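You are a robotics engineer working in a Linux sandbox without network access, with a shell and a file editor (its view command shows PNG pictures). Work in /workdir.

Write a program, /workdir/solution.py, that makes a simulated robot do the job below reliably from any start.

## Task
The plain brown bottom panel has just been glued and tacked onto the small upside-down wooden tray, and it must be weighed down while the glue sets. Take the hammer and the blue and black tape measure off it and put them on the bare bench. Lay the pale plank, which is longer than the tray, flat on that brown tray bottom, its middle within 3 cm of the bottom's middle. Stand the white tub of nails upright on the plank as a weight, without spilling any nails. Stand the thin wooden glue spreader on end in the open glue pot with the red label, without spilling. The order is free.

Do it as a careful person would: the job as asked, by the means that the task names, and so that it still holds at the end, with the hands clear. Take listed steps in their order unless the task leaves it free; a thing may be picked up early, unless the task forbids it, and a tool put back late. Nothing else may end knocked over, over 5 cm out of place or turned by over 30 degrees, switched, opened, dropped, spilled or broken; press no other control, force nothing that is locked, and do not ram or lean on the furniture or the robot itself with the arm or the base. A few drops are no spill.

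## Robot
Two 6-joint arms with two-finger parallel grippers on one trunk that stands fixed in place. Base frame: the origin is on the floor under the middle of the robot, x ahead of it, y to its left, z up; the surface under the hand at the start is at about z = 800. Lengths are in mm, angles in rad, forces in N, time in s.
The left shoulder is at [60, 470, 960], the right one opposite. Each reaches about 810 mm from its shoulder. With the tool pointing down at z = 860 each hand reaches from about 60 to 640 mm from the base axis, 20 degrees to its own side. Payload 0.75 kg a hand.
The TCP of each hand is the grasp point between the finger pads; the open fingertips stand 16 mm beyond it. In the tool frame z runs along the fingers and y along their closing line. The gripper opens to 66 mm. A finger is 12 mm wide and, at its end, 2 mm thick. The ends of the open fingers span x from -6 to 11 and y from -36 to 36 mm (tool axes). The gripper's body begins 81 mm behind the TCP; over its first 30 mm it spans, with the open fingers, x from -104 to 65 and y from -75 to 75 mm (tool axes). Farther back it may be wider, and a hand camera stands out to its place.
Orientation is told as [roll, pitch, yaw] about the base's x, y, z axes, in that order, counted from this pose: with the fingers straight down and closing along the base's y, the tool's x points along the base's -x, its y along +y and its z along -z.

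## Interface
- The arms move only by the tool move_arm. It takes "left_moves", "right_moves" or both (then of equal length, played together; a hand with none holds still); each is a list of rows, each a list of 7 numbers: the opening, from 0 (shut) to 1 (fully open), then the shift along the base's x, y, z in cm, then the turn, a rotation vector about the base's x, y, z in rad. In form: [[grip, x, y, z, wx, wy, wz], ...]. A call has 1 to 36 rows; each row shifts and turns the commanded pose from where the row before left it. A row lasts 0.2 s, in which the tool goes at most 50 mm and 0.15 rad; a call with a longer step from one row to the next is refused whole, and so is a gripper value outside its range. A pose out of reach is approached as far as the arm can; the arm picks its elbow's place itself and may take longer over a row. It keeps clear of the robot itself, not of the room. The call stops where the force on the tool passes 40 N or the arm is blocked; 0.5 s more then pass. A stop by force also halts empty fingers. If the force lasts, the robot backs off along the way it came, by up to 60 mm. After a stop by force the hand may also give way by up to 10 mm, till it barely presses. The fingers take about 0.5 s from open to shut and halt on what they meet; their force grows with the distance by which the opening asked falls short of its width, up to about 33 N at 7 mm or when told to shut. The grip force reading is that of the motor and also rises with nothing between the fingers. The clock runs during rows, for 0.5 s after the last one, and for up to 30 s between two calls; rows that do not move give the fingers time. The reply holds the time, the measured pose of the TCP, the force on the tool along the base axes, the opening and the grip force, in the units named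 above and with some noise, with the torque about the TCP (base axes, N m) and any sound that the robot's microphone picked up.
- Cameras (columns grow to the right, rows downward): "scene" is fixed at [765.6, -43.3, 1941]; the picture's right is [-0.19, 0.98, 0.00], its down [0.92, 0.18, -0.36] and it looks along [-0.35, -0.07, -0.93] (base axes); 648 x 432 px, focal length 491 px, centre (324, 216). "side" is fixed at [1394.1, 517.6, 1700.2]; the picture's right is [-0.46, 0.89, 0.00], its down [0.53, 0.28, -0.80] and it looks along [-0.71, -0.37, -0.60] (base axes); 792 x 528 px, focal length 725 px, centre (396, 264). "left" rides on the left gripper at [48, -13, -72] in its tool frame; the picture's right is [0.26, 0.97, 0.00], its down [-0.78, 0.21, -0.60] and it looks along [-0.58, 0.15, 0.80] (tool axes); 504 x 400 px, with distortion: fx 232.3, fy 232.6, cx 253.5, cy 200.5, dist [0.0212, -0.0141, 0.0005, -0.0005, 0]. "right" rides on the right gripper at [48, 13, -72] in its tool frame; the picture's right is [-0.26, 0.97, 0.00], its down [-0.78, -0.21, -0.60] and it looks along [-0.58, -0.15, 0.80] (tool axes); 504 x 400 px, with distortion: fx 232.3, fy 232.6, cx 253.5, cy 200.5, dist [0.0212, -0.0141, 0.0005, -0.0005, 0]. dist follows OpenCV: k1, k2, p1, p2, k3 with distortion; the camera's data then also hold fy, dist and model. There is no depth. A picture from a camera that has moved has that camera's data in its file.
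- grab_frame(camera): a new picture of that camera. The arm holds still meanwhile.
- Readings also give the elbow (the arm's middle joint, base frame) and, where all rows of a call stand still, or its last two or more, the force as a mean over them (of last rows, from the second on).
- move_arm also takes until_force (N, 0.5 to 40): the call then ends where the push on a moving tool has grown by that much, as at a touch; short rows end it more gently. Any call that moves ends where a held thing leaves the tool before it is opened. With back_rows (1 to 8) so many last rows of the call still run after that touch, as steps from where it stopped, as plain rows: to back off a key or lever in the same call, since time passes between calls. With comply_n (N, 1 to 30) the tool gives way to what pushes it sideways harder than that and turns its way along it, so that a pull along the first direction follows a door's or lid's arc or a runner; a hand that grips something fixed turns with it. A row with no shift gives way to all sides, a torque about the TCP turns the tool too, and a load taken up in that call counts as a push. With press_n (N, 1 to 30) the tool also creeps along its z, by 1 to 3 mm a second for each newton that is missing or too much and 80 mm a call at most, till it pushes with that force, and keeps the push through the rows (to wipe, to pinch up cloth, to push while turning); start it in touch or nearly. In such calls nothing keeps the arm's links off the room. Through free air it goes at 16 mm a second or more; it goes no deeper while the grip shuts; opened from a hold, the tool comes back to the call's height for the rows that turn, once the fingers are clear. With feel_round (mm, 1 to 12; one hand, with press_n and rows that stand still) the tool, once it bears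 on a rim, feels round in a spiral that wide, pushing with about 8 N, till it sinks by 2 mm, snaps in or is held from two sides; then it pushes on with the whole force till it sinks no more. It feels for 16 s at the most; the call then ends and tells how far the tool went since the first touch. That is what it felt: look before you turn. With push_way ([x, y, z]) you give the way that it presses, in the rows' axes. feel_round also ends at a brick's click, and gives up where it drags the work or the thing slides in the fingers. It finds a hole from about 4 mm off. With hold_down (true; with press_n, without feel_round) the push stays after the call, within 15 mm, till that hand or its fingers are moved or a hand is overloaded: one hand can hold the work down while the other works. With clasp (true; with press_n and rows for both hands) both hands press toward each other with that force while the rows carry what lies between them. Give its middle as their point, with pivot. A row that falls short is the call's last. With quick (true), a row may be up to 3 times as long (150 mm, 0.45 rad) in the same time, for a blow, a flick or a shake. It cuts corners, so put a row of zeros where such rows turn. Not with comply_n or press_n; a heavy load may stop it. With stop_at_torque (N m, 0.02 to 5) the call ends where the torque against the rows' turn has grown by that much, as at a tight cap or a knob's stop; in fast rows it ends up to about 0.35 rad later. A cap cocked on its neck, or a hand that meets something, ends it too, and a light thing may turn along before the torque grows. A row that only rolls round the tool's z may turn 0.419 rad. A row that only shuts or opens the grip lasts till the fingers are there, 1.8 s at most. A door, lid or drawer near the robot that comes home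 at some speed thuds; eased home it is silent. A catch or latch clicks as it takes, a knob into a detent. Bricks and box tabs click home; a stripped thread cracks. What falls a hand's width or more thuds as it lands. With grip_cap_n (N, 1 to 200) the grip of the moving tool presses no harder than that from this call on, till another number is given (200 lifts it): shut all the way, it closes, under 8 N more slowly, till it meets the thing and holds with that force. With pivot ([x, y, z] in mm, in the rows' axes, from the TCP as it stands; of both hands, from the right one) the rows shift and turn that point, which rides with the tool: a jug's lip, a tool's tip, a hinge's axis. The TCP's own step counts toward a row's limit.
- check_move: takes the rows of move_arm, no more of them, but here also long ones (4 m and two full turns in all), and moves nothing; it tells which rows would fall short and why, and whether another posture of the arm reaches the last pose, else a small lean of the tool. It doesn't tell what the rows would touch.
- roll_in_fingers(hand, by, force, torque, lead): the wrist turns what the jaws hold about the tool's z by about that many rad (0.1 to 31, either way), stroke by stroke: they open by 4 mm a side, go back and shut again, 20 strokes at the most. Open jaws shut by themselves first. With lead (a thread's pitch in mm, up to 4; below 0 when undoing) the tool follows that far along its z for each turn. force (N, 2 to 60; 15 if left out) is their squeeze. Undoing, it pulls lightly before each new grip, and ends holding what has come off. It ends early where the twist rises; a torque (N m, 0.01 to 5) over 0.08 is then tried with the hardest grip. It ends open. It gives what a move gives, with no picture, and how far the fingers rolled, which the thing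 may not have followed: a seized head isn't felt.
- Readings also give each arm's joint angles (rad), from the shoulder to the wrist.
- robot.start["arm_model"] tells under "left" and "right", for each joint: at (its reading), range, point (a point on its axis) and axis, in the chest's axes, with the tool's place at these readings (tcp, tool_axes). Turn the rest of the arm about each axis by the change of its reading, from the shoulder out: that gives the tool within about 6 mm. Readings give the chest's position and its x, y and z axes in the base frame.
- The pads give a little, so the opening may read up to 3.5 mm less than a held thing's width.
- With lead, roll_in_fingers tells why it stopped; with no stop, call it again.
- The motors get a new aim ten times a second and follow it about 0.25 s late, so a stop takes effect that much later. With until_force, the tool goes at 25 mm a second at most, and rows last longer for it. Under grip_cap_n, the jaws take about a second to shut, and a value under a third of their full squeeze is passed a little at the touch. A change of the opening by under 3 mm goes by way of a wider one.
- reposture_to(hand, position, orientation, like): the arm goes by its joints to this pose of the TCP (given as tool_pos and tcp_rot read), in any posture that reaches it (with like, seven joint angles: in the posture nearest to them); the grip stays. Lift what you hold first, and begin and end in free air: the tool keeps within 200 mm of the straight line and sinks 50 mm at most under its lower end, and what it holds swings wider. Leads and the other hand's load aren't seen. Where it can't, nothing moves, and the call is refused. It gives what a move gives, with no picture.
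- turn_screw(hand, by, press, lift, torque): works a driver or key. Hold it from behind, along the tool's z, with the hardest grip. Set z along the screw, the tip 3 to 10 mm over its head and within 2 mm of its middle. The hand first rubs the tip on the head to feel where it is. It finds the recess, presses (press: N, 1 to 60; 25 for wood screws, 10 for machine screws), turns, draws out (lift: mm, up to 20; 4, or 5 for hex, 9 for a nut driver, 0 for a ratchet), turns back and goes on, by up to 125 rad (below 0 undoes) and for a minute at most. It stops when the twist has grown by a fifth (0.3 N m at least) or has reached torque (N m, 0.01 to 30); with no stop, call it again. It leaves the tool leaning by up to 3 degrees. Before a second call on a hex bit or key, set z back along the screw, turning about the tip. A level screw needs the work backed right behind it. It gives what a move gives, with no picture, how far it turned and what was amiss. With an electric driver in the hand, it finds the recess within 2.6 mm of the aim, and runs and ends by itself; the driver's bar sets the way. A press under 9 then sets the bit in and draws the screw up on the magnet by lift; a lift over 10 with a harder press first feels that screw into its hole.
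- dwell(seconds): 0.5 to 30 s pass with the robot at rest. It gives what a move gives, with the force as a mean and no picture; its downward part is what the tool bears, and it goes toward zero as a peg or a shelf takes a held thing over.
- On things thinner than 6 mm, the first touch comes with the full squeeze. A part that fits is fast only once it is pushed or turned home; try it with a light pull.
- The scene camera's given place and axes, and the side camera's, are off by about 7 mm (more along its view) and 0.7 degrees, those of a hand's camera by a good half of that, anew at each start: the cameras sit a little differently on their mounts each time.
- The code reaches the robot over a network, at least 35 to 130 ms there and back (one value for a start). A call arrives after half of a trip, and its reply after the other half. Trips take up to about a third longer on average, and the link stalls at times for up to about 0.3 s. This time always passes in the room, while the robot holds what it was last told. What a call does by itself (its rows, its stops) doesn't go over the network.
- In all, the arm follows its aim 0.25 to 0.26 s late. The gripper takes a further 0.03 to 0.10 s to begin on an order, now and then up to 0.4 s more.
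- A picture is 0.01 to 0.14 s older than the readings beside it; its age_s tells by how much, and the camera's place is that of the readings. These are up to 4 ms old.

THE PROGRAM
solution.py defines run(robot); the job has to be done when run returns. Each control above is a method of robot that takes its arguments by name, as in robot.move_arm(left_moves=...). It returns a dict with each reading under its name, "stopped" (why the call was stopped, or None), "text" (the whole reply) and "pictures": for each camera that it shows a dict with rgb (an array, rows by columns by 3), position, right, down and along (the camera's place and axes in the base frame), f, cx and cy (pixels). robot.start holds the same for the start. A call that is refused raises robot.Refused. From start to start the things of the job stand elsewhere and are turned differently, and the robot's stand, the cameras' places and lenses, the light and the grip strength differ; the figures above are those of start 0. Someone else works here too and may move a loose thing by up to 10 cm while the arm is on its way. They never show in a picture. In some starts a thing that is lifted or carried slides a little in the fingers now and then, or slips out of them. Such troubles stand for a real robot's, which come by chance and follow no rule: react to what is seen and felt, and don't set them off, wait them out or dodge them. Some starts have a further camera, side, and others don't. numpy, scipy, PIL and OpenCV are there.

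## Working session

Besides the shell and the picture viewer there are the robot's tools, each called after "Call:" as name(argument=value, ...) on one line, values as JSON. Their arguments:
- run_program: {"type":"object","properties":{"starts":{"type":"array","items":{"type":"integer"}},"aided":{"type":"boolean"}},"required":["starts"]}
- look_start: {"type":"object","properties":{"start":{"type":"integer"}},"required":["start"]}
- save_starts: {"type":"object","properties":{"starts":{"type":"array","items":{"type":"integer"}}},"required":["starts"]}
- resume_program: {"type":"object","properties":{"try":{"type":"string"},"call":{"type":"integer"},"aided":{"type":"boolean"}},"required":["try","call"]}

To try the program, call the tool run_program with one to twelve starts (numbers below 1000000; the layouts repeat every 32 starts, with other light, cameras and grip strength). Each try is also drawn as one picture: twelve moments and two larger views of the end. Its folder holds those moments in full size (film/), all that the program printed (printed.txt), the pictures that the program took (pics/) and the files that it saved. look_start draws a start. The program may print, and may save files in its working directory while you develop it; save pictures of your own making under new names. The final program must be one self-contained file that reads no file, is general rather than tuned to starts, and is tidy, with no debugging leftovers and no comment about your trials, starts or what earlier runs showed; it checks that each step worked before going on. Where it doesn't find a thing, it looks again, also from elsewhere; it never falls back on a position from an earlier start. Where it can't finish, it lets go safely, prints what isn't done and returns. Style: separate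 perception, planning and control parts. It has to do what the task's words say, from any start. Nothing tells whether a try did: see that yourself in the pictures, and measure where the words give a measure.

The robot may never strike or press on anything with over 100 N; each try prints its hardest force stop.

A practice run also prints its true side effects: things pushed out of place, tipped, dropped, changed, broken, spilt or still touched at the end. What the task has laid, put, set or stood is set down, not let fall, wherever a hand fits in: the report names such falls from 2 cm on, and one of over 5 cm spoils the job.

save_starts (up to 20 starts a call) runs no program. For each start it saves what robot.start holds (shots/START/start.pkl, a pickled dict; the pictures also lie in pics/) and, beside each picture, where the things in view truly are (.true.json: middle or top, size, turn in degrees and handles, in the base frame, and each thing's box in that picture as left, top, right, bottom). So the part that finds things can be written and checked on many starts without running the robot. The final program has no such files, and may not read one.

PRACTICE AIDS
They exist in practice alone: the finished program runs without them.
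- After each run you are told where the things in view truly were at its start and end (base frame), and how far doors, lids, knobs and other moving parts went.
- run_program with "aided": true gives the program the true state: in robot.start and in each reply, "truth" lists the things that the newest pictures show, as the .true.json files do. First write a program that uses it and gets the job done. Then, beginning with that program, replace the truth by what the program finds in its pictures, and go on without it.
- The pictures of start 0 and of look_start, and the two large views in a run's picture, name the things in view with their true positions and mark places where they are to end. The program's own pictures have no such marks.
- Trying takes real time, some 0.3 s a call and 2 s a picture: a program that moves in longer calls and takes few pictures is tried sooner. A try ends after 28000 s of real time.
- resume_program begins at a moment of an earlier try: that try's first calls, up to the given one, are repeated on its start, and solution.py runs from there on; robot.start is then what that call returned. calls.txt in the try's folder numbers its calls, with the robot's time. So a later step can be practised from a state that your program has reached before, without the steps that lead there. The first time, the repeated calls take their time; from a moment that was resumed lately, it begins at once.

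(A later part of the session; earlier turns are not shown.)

```bash
cd /workdir; ls; ls tools; wc -l src/*; cat tools/build.py
```

```text
pics
runs
shots
solution.py
src
src_020
start0
tools
view
build.py
crops.py
data.py
dbg.sh
det0.py
det1.py
drop_head.py
ed.py
feat0.py
fing.py
fing2.py
fing3.py
fric0.py
fric1.py
fric2.py
gp1.py
ham0.py
hyp0.py
hyp1.py
hyp2.py
inpot0.py
junk0.py
junk1.py
junk2.py
junk3.py
junk4.py
lag.py
meas.py
meas2.py
meas3.py
mont.py
over.py
plan0.py
ratchet_mk.py
reg0.py
reg1.py
resume_head.py
runlog.py
shp0.py
slack.py
slides.py
slips.py
stretch.py
summ.py
summ2.py
swing0.py
swing1.py
track1.py
world0.py
   192 src/a_geom.py
   166 src/b_shapes.py
   309 src/c_view.py
   126 src/d_hand_view.py
   238 src/e_world.py
   116 src/f_arm.py
   393 src/g_plan.py
   222 src/h_control.py
   214 src/i_job.py
   113 src/z_debug.py
  2089 total
import glob,re,sys
parts=[]
for f in sorted(glob.glob('/workdir/src/*.py')):
    if 'z_debug' in f and 'final' in sys.argv: continue
    s=re.sub(r'^from [a-z]_\w+ import \*\n','',open(f).read(),flags=re.M)
    parts.append(s.strip('\n')+'\n')
open('/workdir/solution.py','w').write('\n\n'.join(parts))
print(sum(p.count('\n') for p in parts),'lines')
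```

```bash
cd /workdir; cat src/a_geom.py src/b_shapes.py
```

```text
"""Weigh down a freshly glued tray bottom, and stand the glue spreader in its pot.

The hammer and the tape measure go from the tray to the bare bench, the plank onto the tray,
the nail tub onto the plank and the spreader into the glue pot.

Perception   finds each thing by its colours and fits its outline. All places are given in the
             frame of the scene camera's picture of the bench; the hand cameras are tied into
             that frame by the bench's own texture, which also shows where a hand truly is.
Planning     chooses the arm, the grasp, the place and clear paths from shape models.
Control      moves the soft arms in closed loop, and checks every grasp and every setting down.
Job          looks at the bench, does the next open step, and looks again.

Lengths are in mm and angles in rad; a pose is a 4 x 4 matrix.
"""
from collections import Counter
from functools import partial
from itertools import islice, product
from typing import Callable, NamedTuple

import cv2
import numpy as np
from scipy import fft
from scipy.ndimage import gaussian_filter
from scipy.optimize import least_squares, linprog
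from scipy.spatial import ConvexHull
from scipy.spatial.transform import Rotation

# ======================================================================================
# Geometry
# ======================================================================================

X, Y, Z = np.eye(3)
TOOL_DOWN = np.diag([-1.0, 1.0, -1.0])
BENCH = 800.0
STEP_SCALE = np.array([1, 1, 1, 0.004, 0.004, 0.004])


def turn(vector):
    """Rotation matrices of one or many rotation vectors."""
    vector = np.asarray(vector, float)
    return Rotation.from_rotvec(vector.reshape(-1, 3)).as_matrix().reshape(*vector.shape, 3)


def about(axis, angle):
    return turn(np.multiply.outer(angle, axis))


def frame(rotation=np.eye(3), origin=(0.0, 0.0, 0.0)):
    """One or many poses from rotations and origins."""
    rotation, origin = np.asarray(rotation), np.asarray(origin)
    pose = np.zeros((*np.broadcast_shapes(rotation.shape[:-2], origin.shape[:-1]), 4, 4))
    pose[..., :3, :3], pose[..., :3, 3], pose[..., 3, 3] = rotation, origin, 1
    return pose


def shift(vector):
    return frame(origin=vector)


def raised(poses, height):
    return shift(height * Z) @ poses


def backed(poses, distance):
    return poses @ shift(-distance * Z)


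def drawn_up(poses, distance):
    """Tool poses moved the steepest way up that stays between the finger pads."""
    way = Z - poses[..., :3, 1] * poses[..., 2, 1, None]
    return shift(distance * way / length(way)[..., None]) @ poses


def inverse(pose):
    rotation = np.swapaxes(pose[..., :3, :3], -1, -2)
    return frame(rotation, -(rotation @ pose[..., :3, 3:])[..., 0])


def apply(pose, points):
    """A list of points, carried by one pose or by each of many."""
    return np.asarray(points, float) @ np.swapaxes(pose[..., :3, :3], -1, -2) + pose[..., None, :3, 3]


def difference(start, end):
    """The shift and the turn, in base axes, that lead from one pose to another."""
    rotation = end[..., :3, :3] @ np.swapaxes(start[..., :3, :3], -1, -2)
    vector = Rotation.from_matrix(rotation.reshape(-1, 3, 3)).as_rotvec().reshape(rotation.shape[:-1])
    return np.concatenate([end[..., :3, 3] - start[..., :3, 3], vector], -1)


def moved(pose, step):
    """A pose shifted, and turned about its own origin, in base axes."""
    step = np.asarray(step, float)
    return frame(turn(step[..., 3:]) @ pose[..., :3, :3], pose[..., :3, 3] + step[..., :3])


def blend(start, end, count):
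    """Poses along the straight way from start to end, both included."""
    return moved(start, np.outer(np.linspace(0, 1, count), difference(start, end)))


def heading(pose):
    return np.arctan2(pose[..., 1, 0], pose[..., 0, 0])


def wrapped(angle, period=2 * np.pi):
    return (angle + period / 2) % period - period / 2


def length(vectors):
    return np.linalg.norm(vectors, axis=-1)


def ramp(values, zero, one):
    return np.clip((values - zero) / (one - zero), 0, 1)


def box(x, y, z):
    return np.array(list(product(x, y, z)), float)


def circle(radius, height, count=36):
    angles = np.linspace(0, 2 * np.pi, count, endpoint=False)
    return np.c_[radius * np.cos(angles), radius * np.sin(angles), np.full(count, float(height))]


def rectangle(half_x, half_y, height):
    return np.array([(half_x * i, half_y * j, height) for i, j in ((1, 1), (-1, 1), (-1, -1), (1, -1))], float)


def patch(x, y, height, step=4.0):
    """Points that cover a level rectangle."""
    x, y = (np.linspace(low, high, int(round((high - low) / step)) + 1) for low, high in (x, y))
    return box(x, y, [height])


def band(half_x, half_y, height, width):
    """Points that cover a level strip round a rectangle."""
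    points = patch((-half_x - width, half_x + width), (-half_y - width, half_y + width), height)
    return points[(np.abs(points[:, 0]) >= half_x) | (np.abs(points[:, 1]) >= half_y)]


def ring(inner, outer, height):
    points = patch((-outer, outer), (-outer, outer), height, 3.0)
    radius = length(points[:, :2])
    return points[(radius >= inner) & (radius <= outer)]


class Solid:
    """A convex body."""

    def __init__(self, corners, planes=None):
        self.corners = np.asarray(corners, float)
        self.planes = np.unique(ConvexHull(corners).equations.round(4), axis=0) if planes is None else planes
        self.low, self.high = self.corners.min(0), self.corners.max(0)

    def at(self, pose):
        return Solid(apply(pose, self.corners), self.planes @ inverse(pose))

    def distance(self, points):
        """About how far points lie outside the body; below zero inside it."""
        points = np.asarray(points, float)
        result = length(np.maximum(np.maximum(self.low - points, points - self.high), 0))
        near = result < 40
        faces = (points[near] @ self.planes[:, :3].T + self.planes[:, 3]).max(-1)
        result[near] = np.where(result[near] > 0, np.maximum(faces, result[near]), faces)
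        return result

    def top_at(self, points):
        """The height of the body's upper side over or under each point; 0 beside the body."""
        upper = self.planes[self.planes[:, 2] > 0.01]
        heights = ((points[:, :2] @ upper[:, :2].T + upper[:, 3]) / -upper[:, 2]).min(1)
        return np.where(self.distance(np.c_[points[:, :2], heights]) < 2, heights, 0)

    def hides(self, points, eye, margin):
        """Whether the body, grown by the margin, stands between each point and the eye."""
        depth = points @ self.planes[:, :3].T + self.planes[:, 3] - margin
        slope = (eye - points) @ self.planes[:, :3].T
        crossing = -depth / np.where(np.abs(slope) < 1e-9, 1e-9, slope)
        enters = np.where(slope < 0, crossing, 0).max(1)
        leaves = np.where(slope >= 0, crossing, 1).min(1)
        return np.maximum(enters, 0) < np.minimum(leaves, 1)

    def skin(self, step):
        """Points spread along the body's edges and over its faces."""
        points = []
        for triangle in self.corners[ConvexHull(self.corners).simplices]:
            count = int(length(triangle - np.roll(triangle, 1, 0)).max() / step * 2) + 1
            weights = [(i, j, count - i - j) for i in range(count + 1) for j in range(count + 1 - i)]
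            points.append(np.array(weights) @ triangle / count)
        points = np.concatenate([self.corners, *points])
        return points[np.unique(np.round(points / step), axis=0, return_index=True)[1]]
from a_geom import *


# ======================================================================================
# Models of the things and of the gripper
# ======================================================================================

class Shape:
    """A kind of thing as it rests. Its origin lies in its foot, x runs along it and z up.

    bodies    convex parts
    marks     (look, points, weight): how level parts of it and of its surroundings look
    period    the turn about z after which it looks the same; 0 if it is round
    rims      closed lines that show as edges from above
    labels    marks on its sides
    balance   the x of its centre of mass
    """

    def __init__(self, name, bodies, marks, period, rims=(), labels=(), balance=0.0):
        self.name, self.marks, self.period, self.rims, self.labels = name, marks, period, rims, labels
        self.balance = balance
        self.bodies = [Solid(corners) for corners in bodies]
        self.corners = np.concatenate(bodies)
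        self.skin = np.concatenate([body.skin(16) for body in self.bodies])
        self.middle = (self.corners.min(0) + self.corners.max(0)) / 2
        self.height = self.corners[:, 2].max()
        self.radius = length(self.corners[:, :2]).max()


class Thing:
    """A shape in a pose."""

    def __init__(self, shape, pose):
        self.shape, self.pose = shape, pose
        self.name = shape.name
        self.place = pose[:3, 3]
        self.bodies = [body.at(pose) for body in shape.bodies]
        self.middle = apply(pose, [shape.middle])[0]
        self.top = max(body.high[2] for body in self.bodies)
        self.leans = pose[2, 2] < 0.9995

    @property
    def skin(self):
        return apply(self.pose, self.shape.skin)

    def apart(self, other):
        """How far the thing is from where another one of its kind is, turning counted in."""
        if other.shape is not self.shape:
            return np.inf
        turned = wrapped(heading(other.pose) - heading(self.pose), self.shape.period) if self.shape.period else 0
        return length(other.middle - self.middle) + abs(turned) * length(self.shape.corners - self.shape.middle).max() / 2

    def levelled(self):
        """The thing turned level about its middle."""
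        return Thing(self.shape, frame(about(Z, heading(self.pose)), self.middle) @ shift(-self.shape.middle))

    def overlaps(self, other):
        return self.covers(other.skin, 3).any()

    def covers(self, points, margin=0.0):
        """Whether points lie over or under the thing's bounding rectangle."""
        local = apply(inverse(self.pose), points)[..., :2]
        corners = self.shape.corners[:, :2]
        return ((local > corners.min(0) - margin) & (local < corners.max(0) + margin)).all(-1)


def extruded(outline, axis, low, high):
    return np.concatenate([np.insert(np.array(outline, float), axis, end, axis=1) for end in (low, high)])


def hammer_shape(side):
    head = [(-10.5, -40), (10.5, -40), (10.5, 22), (1.5, 56), (-1.5, 56), (-10.5, 22)]
    handle = [(-13.5, 7), (-8, 1), (8, 1), (13.5, 7), (13.5, 16), (8, 22), (-8, 22), (-13.5, 16)]
    mirror = np.array([1, side, 1])
    return Shape('hammer', [extruded(head, 2, 1, 22) * mirror, extruded(handle, 0, 11, 208)], [
        ('steel', patch((-6, 6), (-26, 34), 22) * mirror, 0.51),
        ('steel', box((-7, 7), (-36, -33, -30), [22]) * mirror, 0.24),
        ('steel', box((-8, 8), (46, 49, 52), [22]) * mirror, -0.3),
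        ('steel', patch((20, 200), (-9, 9), 22), -0.6),
        ('steel', patch((-32, -22), (-34, 34), 12), -0.6),
        ('brown', patch((160, 202), (-8, 8), 22), 0.3)], 2 * np.pi, balance=26)


def toppled_tape_shape(side):
    """The tape measure on its side, with x towards its crown; on side 1 its belt clip is up."""
    outline = [(-33.5, -32), (-30, -36), (-18, -36), (-3.5, -35), (9.5, -33), (18.5, -28.5), (26, -21), (31, -12),
               (33.5, 0), (33.5, 9), (32, 18), (25, 27), (15.5, 31), (2.5, 34), (-13.5, 36), (-31, 36), (-33.5, 32.5)]
    mirror = np.array([1, side, 1])
    return Shape('tape measure', [extruded(outline, 2, 2, 29) * mirror], [
        ('blue', box((-8, 0, 8), (-23, -19, 15, 19), [30]) * mirror, 0.6),
        ('blue', patch((-12, 20), (-8, 6), 31) * mirror, -0.2 * side),
        ('black', box((-29, -25, -21), (-31, -27, 27, 31), [29]), 0.5),
        ('black', ring(48, 56, 15), -1.0)], 2 * np.pi)


def spreader_shape(on_edge):
    """The glue spreader lying flat or on its edge, with x towards its gluey end."""
    outline = [(-103.5, -7), (58, -8.5), (80, -9), (103.5, -3), (103.5, 3), (80, 9), (58, 8.5), (-103.5, 7)]
    body = extruded(outline, 1, -3.5, 3.5) + 8.5 * Z if on_edge else extruded(outline, 2, 1, 8)
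    top = 15 if on_edge else 8
    return Shape('glue spreader', [body], [
        ('ridge', patch((-96, 96), (-3, 3), top - 1, 3), 1.0),
        ('ridge', patch((-96, 96), (11, 17), 4, 3), -0.5),
        ('ridge', patch((-96, 96), (-17, -11), 4, 3), -0.5),
        ('whiter', patch((66, 96), (-3, 3), top, 3), 0.7),
        ('whiter', patch((-96, 40), (-3, 3), top, 3), -0.7),
        ('black', band(104, 8, 0, 10), -1.5),
        ('odd', band(114, 20, 0, 12), -1.2)], 2 * np.pi)


TAPE_OUTLINE = [(-34, 0), (34, 0)] + [(34 * np.cos(a), 33 + 34 * np.sin(a)) for a in np.linspace(0, np.pi, 11)]
TUB_RIM, TUB_WALL, TUB_SLOPE = 72.0, 67.5, 0.22
POT_FLOOR = 5.0

TRAY = Shape('tray', [box((-118.5, 118.5), (-75.5, 75.5), (0, 52))], [
    ('brown', patch((-112, 112), (-69, 69), 52), 1.2),
    ('brown', band(136, 93, 26, 12), -1.8)], np.pi, [rectangle(118.5, 75.5, 52)])
PLANK = Shape('plank', [box((-171.5, 171.5), (-27, 27), (0, 20))], [
    ('pale', patch((-166, 166), (-21, 21), 20), 1.0),
    ('pale', band(177, 33, 20, 8), -1.0)], np.pi, [rectangle(171.5, 27, 20)])
HAMMERS = [hammer_shape(1), hammer_shape(-1)]
TAPE = Shape('tape measure', [extruded(TAPE_OUTLINE, 1, -17, 17)], [
    ('black', patch((-28, 28), (-12, 12), 45), 0.9),
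    ('blue', patch((-28, 28), (-18, 18), 45), 0.5),
    ('black', band(44, 34, 33, 8), -1.0)], np.pi)
TOPPLED_TAPES = [toppled_tape_shape(1), toppled_tape_shape(-1)]
TUB = Shape('nail tub', [np.r_[circle(55, 0), circle(TUB_RIM, 51), circle(TUB_RIM, 54)]], [
    ('grey', ring(0, 68, 54), 0.7),
    ('rough', ring(0, 32, 22), 0.3),
    ('grey', ring(82, 92, 54), -0.8)], 0, [circle(TUB_RIM, 53)])
POT = Shape('glue pot', [np.r_[circle(34.5, 0), circle(35.5, 116)]], [
    ('grey', ring(0, 30, 116), 0.6),
    ('line', circle(34.5, 116, 72), 1.2),
    ('line', ring(39, 44, 116), -0.6),
    ('line', ring(0, 30, 116), -0.6),
    ('rough', ring(0, 18, 116), -0.3)], 0, [circle(35, 116)],
    [('red', np.concatenate([circle(37.5, height) for height in range(20, 100, 8)]), 0.5)])
SPREADER_ON_EDGE = spreader_shape(True)
SPREADERS = [spreader_shape(False), SPREADER_ON_EDGE]
SPREADER_IN_POT = Shape('glue spreader', [np.r_[circle(32, POT.height, 12), circle(72, 210, 12)]], [], 0)
SHAPES = {'tray': [TRAY], 'plank': [PLANK], 'nail tub': [TUB], 'tape measure': [TAPE, *TOPPLED_TAPES],
          'hammer': HAMMERS, 'glue pot': [POT], 'glue spreader': SPREADERS}

FULL_OPENING = 66.0
FINGERTIPS, PADS = np.array([(3.4, 0, 16), (3.4, 0, 10)])
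FINGER = Solid(np.r_[box((-1.5, 8.3), (0, 2.1), [16]), box((-20, 19), (5, 25), [-36])])
FINGER_ROOT = Solid(np.r_[box((-20, 19), (5, 25), [-36]), box((-24, 31), (3, 25), (-44, -58)),
                          box((-22, 22), (3, 24), [-81])])
PALM = [Solid(box((-28, 35), (-75, 75), (-105, -81))), Solid(box((-30, 30), (-30, 30), (-200, -105))),
        Solid(box((35, 65), (-28, 28), (-100, -66))), Solid(box((-106, -30), (-24, 24), (-140, -90)))]


def finger_bodies(opening):
    """The two fingers in the tool's frame."""
    sides = [frame(np.diag([1.0, side, 1.0]), side * opening / 2 * Y) for side in (1, -1)]
    return [body.at(side) for side in sides for body in (FINGER, FINGER_ROOT)]


FINGER_SKIN = np.r_[FINGER.skin(7), FINGER_ROOT.skin(14)]
PALM_SKIN = np.concatenate([body.skin(20) for body in PALM])
BENCH_TOP = Solid(box((190, 1700), (-1300, 1300), (700, BENCH)))
ROBOT_DECK = Solid(box((-250, 186), (-620, 620), (700, 838)))


def finger_skin(opening):
    return np.concatenate([(FINGER_SKIN + opening / 2 * Y) * (1, side, 1) for side in (1, -1)])
```

```bash
cd /workdir; cat src/c_view.py src/d_hand_view.py
```

```text
from b_shapes import *


# ======================================================================================
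# Perception
# ======================================================================================

def sample(image, pixels):
    """Interpolated values of an image at an array of pixels."""
    flat = np.asarray(pixels, np.float32).reshape(-1, 2)
    grid = np.zeros((len(flat) // 1024 + 1, 1024, 2), np.float32)
    grid.reshape(-1, 2)[:len(flat)] = flat
    values = cv2.remap(image, grid, None, cv2.INTER_LINEAR, borderMode=cv2.BORDER_REPLICATE)
    return values.reshape(-1, *image.shape[2:])[:len(flat)].reshape(*pixels.shape[:-1], *image.shape[2:])


def smooth(image, sigma, weights=None):
    if weights is None:
        return cv2.GaussianBlur(image, (0, 0), sigma)
    weights = weights.astype(np.float32).reshape(*weights.shape, *[1] * (image.ndim - 2))
    return smooth(image * weights, sigma) / (smooth(weights, sigma).reshape(weights.shape) + 1e-4)


def tones_of(rgb):
    """How light, how red and how yellow each pixel is."""
    red, green, blue = np.moveaxis(np.log(rgb.astype(np.float32) + 10), -1, 0)
    return np.stack([(red + green + blue) / 3, red - green, (red + green) / 2 - blue], -1)


def level_grid(low, high, step, height=BENCH):
    x, y = np.meshgrid(np.arange(low[0], high[0], step), np.arange(low[1], high[1], step), indexing='ij')
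    return np.stack([x, y, np.full(x.shape, height)], -1).astype(float)


class View:
    """A picture with its camera, and what the picture's colours look like beside the bench's."""

    def __init__(self, picture):
        self.rgb = np.asarray(picture['rgb'], np.uint8)[..., :3].copy()
        self.size = np.array(self.rgb.shape[1::-1])
        axes = np.array([picture['right'], picture['down'], picture['along']], float).T
        self.pose = frame(Rotation.from_matrix(axes).as_matrix(), picture['position'])
        self.focal = np.array([picture['f'], picture.get('fy', picture['f'])], float)
        self.centre = np.array([picture['cx'], picture['cy']], float) - 0.5
        self.distortion = np.array(picture.get('dist', np.zeros(5)), float)
        self.range = np.inf
        self._blockers = []
        self.tones = tones_of(self.rgb)
        self._looks, self._gradients = None, {}

    @property
    def eye(self):
        return self.pose[:3, 3]

    def project(self, points, pose=None):
        """The pixels of points; those beside or behind the camera fall far outside."""
        pose = self.pose if pose is None else pose
        local = (points - pose[:3, 3]) @ pose[:3, :3]
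        depth = np.maximum(local[..., 2], 1e-3)
        x, y = np.clip(local[..., 0] / depth, -30, 30), np.clip(local[..., 1] / depth, -30, 30)
        if self.distortion.any():
            k1, k2, p1, p2, k3 = self.distortion
            square = np.minimum(x * x + y * y, 2.5)
            gain = 1 + square * (k1 + square * (k2 + square * k3))
            x, y = (x * gain + 2 * p1 * x * y + p2 * (square + 2 * x * x),
                    y * gain + 2 * p2 * x * y + p1 * (square + 2 * y * y))
        return np.stack([x, y], -1) * self.focal + self.centre

    def trust(self, place):
        """How much the view counts at a place: not at all beyond the range for which its pose is good."""
        return ramp(length(place - self.eye) / self.range, 1.0, 0.7)

    def frames(self, pixels, margin=2):
        return ((pixels >= margin) & (pixels <= self.size - 1 - margin)).all(-1)

    def block(self, bodies, margin):
        """Note parts of the robot that stand in the picture; they keep their place before the camera."""
        self._blockers += [(body.at(inverse(self.pose)), margin) for body in bodies]

    def sees(self, points, bodies=()):
        """Whether points are in the picture and hidden neither by the robot nor by these bodies."""
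        seen = self.frames(self.project(points))
        local = apply(inverse(self.pose), points)
        for body, margin in self._blockers:
            seen[seen] = ~body.hides(local[seen], np.zeros(3), margin)
        for body in bodies:
            seen[seen] = ~body.hides(points[seen], self.eye, 1.5)
        return seen

    def uncovered(self, bodies, margin):
        """The mask of the pixels that show neither the robot nor these bodies."""
        mask = np.ones(self.size[::-1], np.uint8)
        for body, extra in self._blockers + [(body.at(inverse(self.pose)), 0) for body in bodies]:
            corners = (body.corners[:, None] + (margin + extra) * np.r_[np.eye(3), -np.eye(3)]).reshape(-1, 3)
            pixels = self.project(corners[corners[:, 2] > 3], np.eye(4))
            if len(pixels) > 2:
                cv2.fillConvexPoly(mask, cv2.convexHull(pixels.astype(np.int32)), 0)
        return mask.astype(np.float32)

    def bench_pixels(self):
        """Pixels that most likely show the bench."""
        pixels = self.project(level_grid((320, -900), (1100, 900), 6).reshape(-1, 3))
        pixels = pixels[self.frames(pixels)]
        pixels = pixels[sample(self.tones, pixels)[:, 0] > np.log(85)]
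        return pixels if len(pixels) > 200 else level_grid((0, 0), self.size, 8)[..., :2].reshape(-1, 2)

    @property
    def looks(self):
        """For each look that the shapes name, an image of how much each pixel has it."""
        if self._looks is None:
            bench = self.bench_pixels()
            tones = smooth(self.tones, 0.6) - np.median(sample(self.tones, bench), 0).astype(np.float32)
            plain = (np.abs(smooth(tones, 1.5)) < (0.3, 0.04, 0.11)).all(-1)
            small = cv2.resize(np.dstack([tones * plain[..., None], plain]).astype(np.float32), None,
                               fx=0.125, fy=0.125, interpolation=cv2.INTER_AREA)
            small = cv2.resize(smooth(small, 5), tuple(self.size))
            light, red, yellow = np.moveaxis(tones - small[..., :3] / (small[..., 3:] + 0.02), -1, 0)
            grain = smooth(np.abs(self.tones[..., 0] - smooth(self.tones[..., 0], 1.2)), 1.2)
            grain /= np.median(sample(grain, bench))
            oddness = np.abs(smooth(np.dstack([light / 0.3, red / 0.045, yellow / 0.13]), 1.2)).max(-1)
            self._looks = {
                'brown': ramp(red, 0.015, 0.045) * ramp(yellow, -0.08, -0.02),
                'pale': ramp(light, 0.06, 0.18) * ramp(grain, 2.5, 1.2),
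                'red': ramp(smooth(red, 1.5), 0.04, 0.14),
                'grey': ramp(yellow, -0.04, -0.13) * ramp(light, -1.1, -0.8),
                'steel': ramp(yellow, -0.14, -0.26) * ramp(light, -0.15, -0.3) * ramp(red, -0.16, -0.1),
                'black': np.maximum(ramp(light, -0.35, -0.6), ramp(yellow, -0.35, -0.5)),
                'blue': ramp(yellow, -0.42, -0.6),
                'rough': ramp(grain, 1.3, 2.4),
                'ridge': ramp(light, -0.2, 0.2),
                'whiter': ramp(yellow, 0.0, -0.14) * ramp(light, -0.1, 0.05),
                'odd': ramp(oddness, 0.6, 1.0),
                'flat': ramp(smooth(grain, 2.5), 0.55, 0.35),
                'line': ramp(smooth(light - cv2.morphologyEx(light, cv2.MORPH_OPEN, np.ones((5, 5))), 0.6), 0.03, 0.16)}
        return self._looks

    def specks(self):
        """An image of how far small spots, such as bits of leaf, stand out in colour from the bench's speckle."""
        detail = smooth(self.tones - tones_of(cv2.medianBlur(self.rgb, 15)), 1.0)
        usual = sample(detail, self.bench_pixels())
        for _ in range(4):
            whitening = np.linalg.cholesky(np.linalg.inv(np.cov(usual.T))).astype(np.float32)
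            usual = usual[length(usual @ whitening) < 3.5]
        return ramp(length(detail @ whitening), 4, 8)

    def gradients(self, sigma):
        """The gradients of the three tones, in units of what the bench's speckle gives."""
        if sigma not in self._gradients:
            tones = smooth(self.tones, sigma)
            both = np.stack([cv2.Sobel(tones, cv2.CV_32F, 1, 0), cv2.Sobel(tones, cv2.CV_32F, 0, 1)])
            bench = self.bench_pixels()
            speckle = np.median(np.abs(np.r_[sample(both[0], bench), sample(both[1], bench)]), 0)
            self._gradients[sigma] = (both / (speckle * (1.0, 1.5, 1.2) + 1e-4)).astype(np.float32)
        return self._gradients[sigma]


class Outline:
    """The edges of a thing that one view should show, in short runs of points."""

    RUN = 5

    def __init__(self, view, thing, bodies):
        self.view = view
        loops = [(rim, []) for rim in thing.shape.rims]
        for body, placed in zip(thing.shape.bodies, thing.bodies):
            loops.append((body.corners[self._silhouette(placed)], [own for own in thing.bodies if own is not placed]))
        runs = [self._runs(loop, thing.pose, [*bodies, *own]) for loop, own in loops]
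        points, normals, seen = (np.concatenate(part) for part in zip(*runs))
        self.points, self.normals = points[seen], normals[seen].astype(np.float32)
        self.weight = seen.mean() * view.trust(thing.middle) if seen.sum() > 1 else 0.0

    def _silhouette(self, body):
        """Which corners of a body outline it, in order."""
        rays = body.corners - self.view.eye
        axes = np.linalg.svd((rays / length(rays)[:, None]).mean(0)[None])[2]
        flat = rays @ axes[1:].T / np.maximum(np.abs(rays @ axes[0]), 1)[:, None]
        return cv2.convexHull(flat.astype(np.float32), returnPoints=False)[:, 0]

    def _runs(self, loop, pose, bodies):
        loop = np.r_[loop, loop[:1]]
        along = np.r_[0, np.cumsum(length(np.diff(loop, axis=0)))]
        stations = np.arange(0, along[-1], 0.5)
        points = np.stack([np.interp(stations, along, loop[:, axis]) for axis in range(3)], -1)
        pixels = self.view.project(apply(pose, points))
        steps = np.roll(pixels, -1, 0) - pixels
        chosen = np.unique(np.cumsum(np.clip(length(steps) / 2.5, 0.03, 0.18)) // 1, return_index=True)[1]
        chosen = chosen[:len(chosen) // self.RUN * self.RUN].reshape(-1, self.RUN)
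        normals = steps[chosen, ::-1] * (1, -1) / (length(steps[chosen])[..., None] + 1e-9)
        seen = self.view.sees(apply(pose, points[chosen.ravel()]), bodies).reshape(chosen.shape).all(1)
        return points[chosen], normals, seen

    def _strength(self, pixels, sigma):
        """The mean gradient across each run, for sets of pixels."""
        gradients = self.view.gradients(sigma)
        return length(sum(sample(gradients[axis], pixels) * self.normals[..., axis, None] for axis in (0, 1)).mean(-2))

    def _scale(self, pose):
        """Pixels to the millimetre, for each run."""
        return self.view.focal[0] / np.maximum((apply(pose, self.points.mean(1)) - self.view.eye) @ self.view.pose[:3, 2], 20)

    def support(self, poses, sigma):
        """For each pose, how strong the picture's edges are there, from 0 to 1."""
        pixels = self.view.project(apply(poses, self.points.reshape(-1, 3))).reshape(len(poses), -1, self.RUN, 2)
        strength = self._strength(pixels, sigma * (2 if np.median(self._scale(poses[0])) > 1.5 else 1))
        return (strength / (strength + 5)).mean(1)

    def clarity(self, pose):
        """The share of the runs on which an edge stands out from what lies to either side."""
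        offsets = np.multiply.outer(np.arange(-12, 13), np.maximum(0.75 * self._scale(pose), 0.5))
        pixels = self.view.project(apply(pose, self.points)) + offsets[..., None, None] * self.normals
        strength = self._strength(pixels, 1.0)
        peak = strength[10:15].max(0)
        return np.mean(ramp(peak, 2, 4) * ramp(peak / (np.median(strength, 0) + 0.7), 1, 2)
                       * ramp(peak / (strength[6:19].max(0) + 1e-6), 0.5, 0.9))


def outlines(views, thing, bodies):
    return [outline for outline in (Outline(view, thing, bodies) for view in views) if outline.weight]


def edge_evidence(views, thing, bodies):
    """How clearly the views show a thing's edges, from 0 to 1, and how many whole outlines that rests on."""
    seen = outlines(views, thing, bodies)
    weight = sum(outline.weight for outline in seen)
    return sum(outline.weight * outline.clarity(thing.pose) for outline in seen) / (weight + 1e-9), weight


def fit(views, thing, bodies, spread, pivot, stiffness=0.001):
    """Move a thing till its outline lies best on the edges in the views.

    spread gives the range of the search along and about the axes of the pivot.
    """
    random = np.random.default_rng(0)
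    spread = np.array(spread, float)
    relative = inverse(pivot) @ thing.pose
    best, scatter = np.zeros(6), np.diag(spread ** 2)
    for stage, sigma in enumerate((2.0, 2.0, 1.0, 1.0, 1.0, 1.0)):
        if stage % 2 == 0:
            seen = outlines(views, thing, bodies)
            if not seen:
                break
        count = 25 * np.count_nonzero(spread) * (3 if stage == 0 else 1)
        steps = np.r_[best[None], random.multivariate_normal(best, scatter, count)]
        poses = pivot @ frame(turn(steps[:, 3:]), steps[:, :3]) @ relative
        supports = np.average([each.support(poses, sigma) for each in seen], 0, [each.weight for each in seen])
        order = np.argsort(stiffness * ((steps / (spread + 1e-9)) ** 2).sum(1) - supports)[:10]
        best = steps[order[0]]
        scatter = (steps[order] - best).T @ (steps[order] - best) / 12 + np.diag((0.03 * spread) ** 2)
        thing = Thing(thing.shape, poses[order[0]])
    return thing


def fit_resting(views, thing, bodies, reach=3.0):
    """Fit a thing within the level surface on which it lies; or in every way, if it leans."""
    swing = 1.3 * reach / max(thing.shape.radius, 50) if thing.shape.period else 0
    spread = (2 * reach, reach, reach, 0.04, swing, swing) if thing.leans else (reach, reach, 0, 0, 0, swing)
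    return fit(views, thing, bodies, spread, thing.pose @ shift(thing.shape.middle))


def likeness(view, thing, bodies):
    """How well the colours at a thing's place agree with its marks; None if they are hidden."""
    total = 0.0
    marks = [(*mark, []) for mark in thing.shape.marks] + [(*mark, thing.bodies) for mark in thing.shape.labels]
    for look, points, weight, own in marks:
        points = apply(thing.pose, points)
        seen = view.sees(points, bodies + own)
        if seen.mean() > 0.15:
            total += weight * sample(view.looks[look], view.project(points[seen])).mean()
        elif weight > 0.5:
            return None
    return total


def change(before, after, points):
    """The share of the points at which two views of a fixed camera differ."""
    tones = smooth(after.tones - before.tones, 0.7)
    tones = sample(tones, after.project(points)) - np.median(tones, (0, 1))
    return ramp(length(tones / (0.12, 0.04, 0.07)), 0.3, 0.9).mean()


def candidates(view, shape, foot, low, high, count):
    """The poses within a region of the bench at which a shape's marks match the picture best."""
    step = 2.5 if shape in SPREADERS else 3.0
    half = int(max(length(points[:, :2]).max() for _, points, _ in shape.marks) / step) + 2
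    grid = level_grid(np.array(low) - half * step, np.array(high) + half * step, step, foot)
    size = [cv2.getOptimalDFTSize(n) for n in grid.shape[:2]]
    uncovered = view.uncovered([], 0)
    spectra = []
    for look, points, _ in shape.marks:
        pixels = view.project(grid + points[:, 2].mean() * Z)
        spectra.append(fft.rfft2(sample(view.looks[look] * uncovered, pixels) * view.frames(pixels), size))
    best, best_yaw = np.full(grid.shape[:2], -np.inf), np.zeros(grid.shape[:2])
    for yaw in np.arange(0, shape.period or 1e-3, min(7.5 / shape.radius, 0.15)):
        total = 0
        for spectrum, (_, points, weight) in zip(spectra, shape.marks):
            kernel = np.zeros(size, np.float32)
            cells = np.round(points @ about(Z, yaw).T / -step).astype(int)
            np.add.at(kernel, (cells[:, 0], cells[:, 1]), weight / len(points))
            total = total + spectrum * fft.rfft2(kernel)
        score = fft.irfft2(total, size)[:grid.shape[0], :grid.shape[1]]
        best_yaw[score > best] = yaw
        best = np.maximum(best, score)
    best, best_yaw, grid = (array[half:-half, half:-half] for array in (best, best_yaw, grid))
    poses = []
    while len(poses) < count and best.max() > 0.15:
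        cell = np.unravel_index(best.argmax(), best.shape)
        poses.append(frame(about(Z, best_yaw[cell]), grid[cell]))
        best[length(grid - grid[cell]) < 25] = -np.inf
    return poses
from c_view import *


class BenchMap:
    """The bench's speckle as the scene camera shows it, laid out flat."""

    STEP = 1.5
    GRID = level_grid((100, -1000), (1200, 1000), STEP)

    def __init__(self, view, bodies):
        self.speckle, self.valid = self.flatten(view, self.GRID, bodies)

    @staticmethod
    def flatten(view, grid, bodies):
        lit = cv2.erode((smooth(view.rgb.max(2), 1.5) > 75).astype(np.uint8), np.ones((7, 7)))
        pixels = view.project(grid)
        valid = view.frames(pixels) & (sample(lit * view.uncovered(bodies, 6), pixels) > 0.99)
        light = sample(view.tones[..., 0], pixels)
        return np.tanh((smooth(light, 1.0, valid) - smooth(light, 4.5, valid)) / 0.1) * valid, valid

    def matches(self, view, bodies, half, reach):
        """Bench points as the view takes them to lie, and where the map has them."""
        corner = np.clip(((view.eye[:2] - 450 - self.GRID[0, 0, :2]) / self.STEP).astype(int), 0, None)
        window = np.s_[corner[0]:corner[0] + 600, corner[1]:corner[1] + 600]
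        grid, known = self.GRID[window], self.speckle[window]
        speckle, valid = self.flatten(view, grid, bodies)
        sharp = length(grid - view.eye) ** 2 < 3.6 * view.focal[0] * (view.eye[2] - BENCH)
        usable = cv2.blur((valid & sharp & self.valid[window]).astype(np.float32), (2 * half + 1,) * 2) > 0.85
        seen, mapped, far = [], [], half + reach
        for i, j in product(range(far, len(grid) - far, half), range(far, grid.shape[1] - far, half)):
            if not usable[i, j]:
                continue
            score = cv2.matchTemplate(known[i - far:i + far + 1, j - far:j + far + 1],
                                      speckle[i - half:i + half + 1, j - half:j + half + 1], cv2.TM_CCOEFF_NORMED)
            a, b = np.unravel_index(score.argmax(), score.shape)
            if score[a, b] > 0.35 and 0 < a < 2 * reach and 0 < b < 2 * reach:
                before, after = score[[a - 1, a], [b, b - 1]], score[[a + 1, a], [b, b + 1]]
                peak = np.array([a, b]) + (after - before) / (2 * (2 * score[a, b] - after - before) + 1e-9)
                seen.append(grid[i, j])
                mapped.append(grid[i, j, :2] + self.STEP * (peak - reach))
        return np.reshape(seen, (-1, 3)), np.reshape(mapped, (-1, 2))

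    def locate(self, view, bodies, reach):
        """Set a hand camera's pose by the speckle, sought within a reach.

        Returns the covariance of that pose, or None if the picture does not match the map.
        """
        assumed = view.pose
        for half, cells in ((13, int(reach / self.STEP)), (12, 5), (10, 3)):
            seen, mapped = self.matches(view, bodies, half, cells)
            if len(seen) >= 8:
                agree = cv2.findHomography(seen[:, :2], mapped, cv2.RANSAC, 2.5)[1].ravel() > 0
            if len(seen) < 8 or agree.sum() < max(8, 0.15 * len(seen)):
                view.pose = assumed
                return None
            rays, mapped = (seen[agree] - view.eye) @ view.pose[:3, :3], mapped[agree]

            def misses(step):
                pose = moved(assumed, step)
                ways = rays @ pose[:3, :3].T
                hits = pose[:2, 3] + ways[:, :2] * ((BENCH - pose[2, 3]) / ways[:, 2:])
                return np.r_[(hits - mapped).ravel(), step / STEP_SCALE / 25]

            result = least_squares(misses, difference(assumed, view.pose), loss='cauchy', f_scale=0.8,
                                   x_scale=STEP_SCALE)
            view.pose = moved(assumed, result.x)
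        if (np.abs(result.fun[:-6]) < 0.8).sum() < max(30, len(seen)):
            view.pose = assumed
            return None
        return np.linalg.inv(result.jac.T @ result.jac)


def finger_edges(opening):
    """Points on the fingers' edges as the hand's camera sees them: each with the edge's way and a point inside."""
    edges = [((8.3, 2.1, 15.8), (18.75, 24.8, -36), 0.04, 0.6, 14), ((-1.5, 0, 15.8), (-19.9, 5.05, -36), 0.04, 0.85, 16),
             ((8.3, 0, 15.8), (-1.5, 0, 15.8), 0.25, 0.75, 5)]
    rows = []
    for side, (start, end, first, last, count) in product((1, -1), edges):
        start, end, inside = ((np.array(point) + opening / 2 * Y) * (1, side, 1) for point in (start, end, (2, 3, 0)))
        rows += [(start + share * (end - start), end - start, inside) for share in np.linspace(first, last, count)]
    return np.moveaxis(np.array(rows), 1, 0)


def locate_mount(view, mount, opening):
    """The camera's true pose on the gripper, from the dark fingers in its picture; None if they are unclear."""
    points, ways, inside = finger_edges(opening)
    brightness = view.rgb.max(2).astype(np.float32)
    spread, step = np.array([3, 3, 4, 0.005, 0.005, 0.005]), np.zeros(6)
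    for reach in (30, 15, 6, 4):
        pixels, ahead, within = (view.project(p, moved(mount, step)) for p in (points, points + ways / 100, inside))
        normals = (ahead - pixels)[:, ::-1] * (1, -1)
        normals *= (np.sign(((pixels - within) * normals).sum(1)) / length(normals))[:, None]
        offsets = np.arange(-reach, reach + 0.01, 0.25)
        profiles = sample(brightness, pixels[:, None] + offsets[:, None] * normals[:, None])
        dark = np.pad(profiles, ((0, 0), (6, 0)), 'edge')[:, :-14] < 95
        rises = (profiles[:, 8:] - profiles[:, :-8]) * dark * np.exp(-0.5 * (offsets[4:-4] / reach) ** 2)
        found = (rises.max(1) > 25) & view.frames(pixels)
        edges = pixels + offsets[4:-4][rises.argmax(1), None] * normals

        def misses(step):
            return np.r_[((view.project(points, moved(mount, step)) - edges) * normals).sum(1)[found], step / spread]

        result = least_squares(misses, step, loss='soft_l1', f_scale=reach / 6, x_scale=spread)
        step = result.x
    return moved(mount, step) if (np.abs(result.fun[:-6]) < 1).sum() > 0.75 * len(points) else None


def has_swung(before, after, mount, spreader):
    """Whether the spreader has swung between the finger pads, by its grain in two views of the hand's camera.

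    The camera's mount, and the spreader as it is in the first view, are given in the tool's frame.
    """
    half = spreader.shape.corners[:, 1].max() / 4 + 2.25
    face = level_grid((-100, -half), (100, half + 0.1), 0.33, spreader.shape.height)[::4]
    line = apply(spreader.pose, face.mean(1))
    face = face[(length(line - mount[:3, 3]) < 115) & (length(line - FINGERTIPS) > 12)
                & before.frames(before.project(line, mount), 8)]

    def grain(view, swing):
        pose = shift(PADS) @ frame(about(Y, swing)) @ shift(-PADS) @ spreader.pose
        light = gaussian_filter(sample(smooth(view.tones[..., 0], 0.7), view.project(apply(pose, face), mount)), (2, 0))
        streaks = np.tanh((light - gaussian_filter(light, (0, 5))) / 0.03).ravel()
        return streaks / (length(streaks) + 1e-9)

    scores = [grain(before, 0) @ grain(after, swing) for swing in np.radians([0, *range(-40, 41, 4)])]
    return scores[0] < max(scores) - 0.12 or scores[0] < 0.25
```

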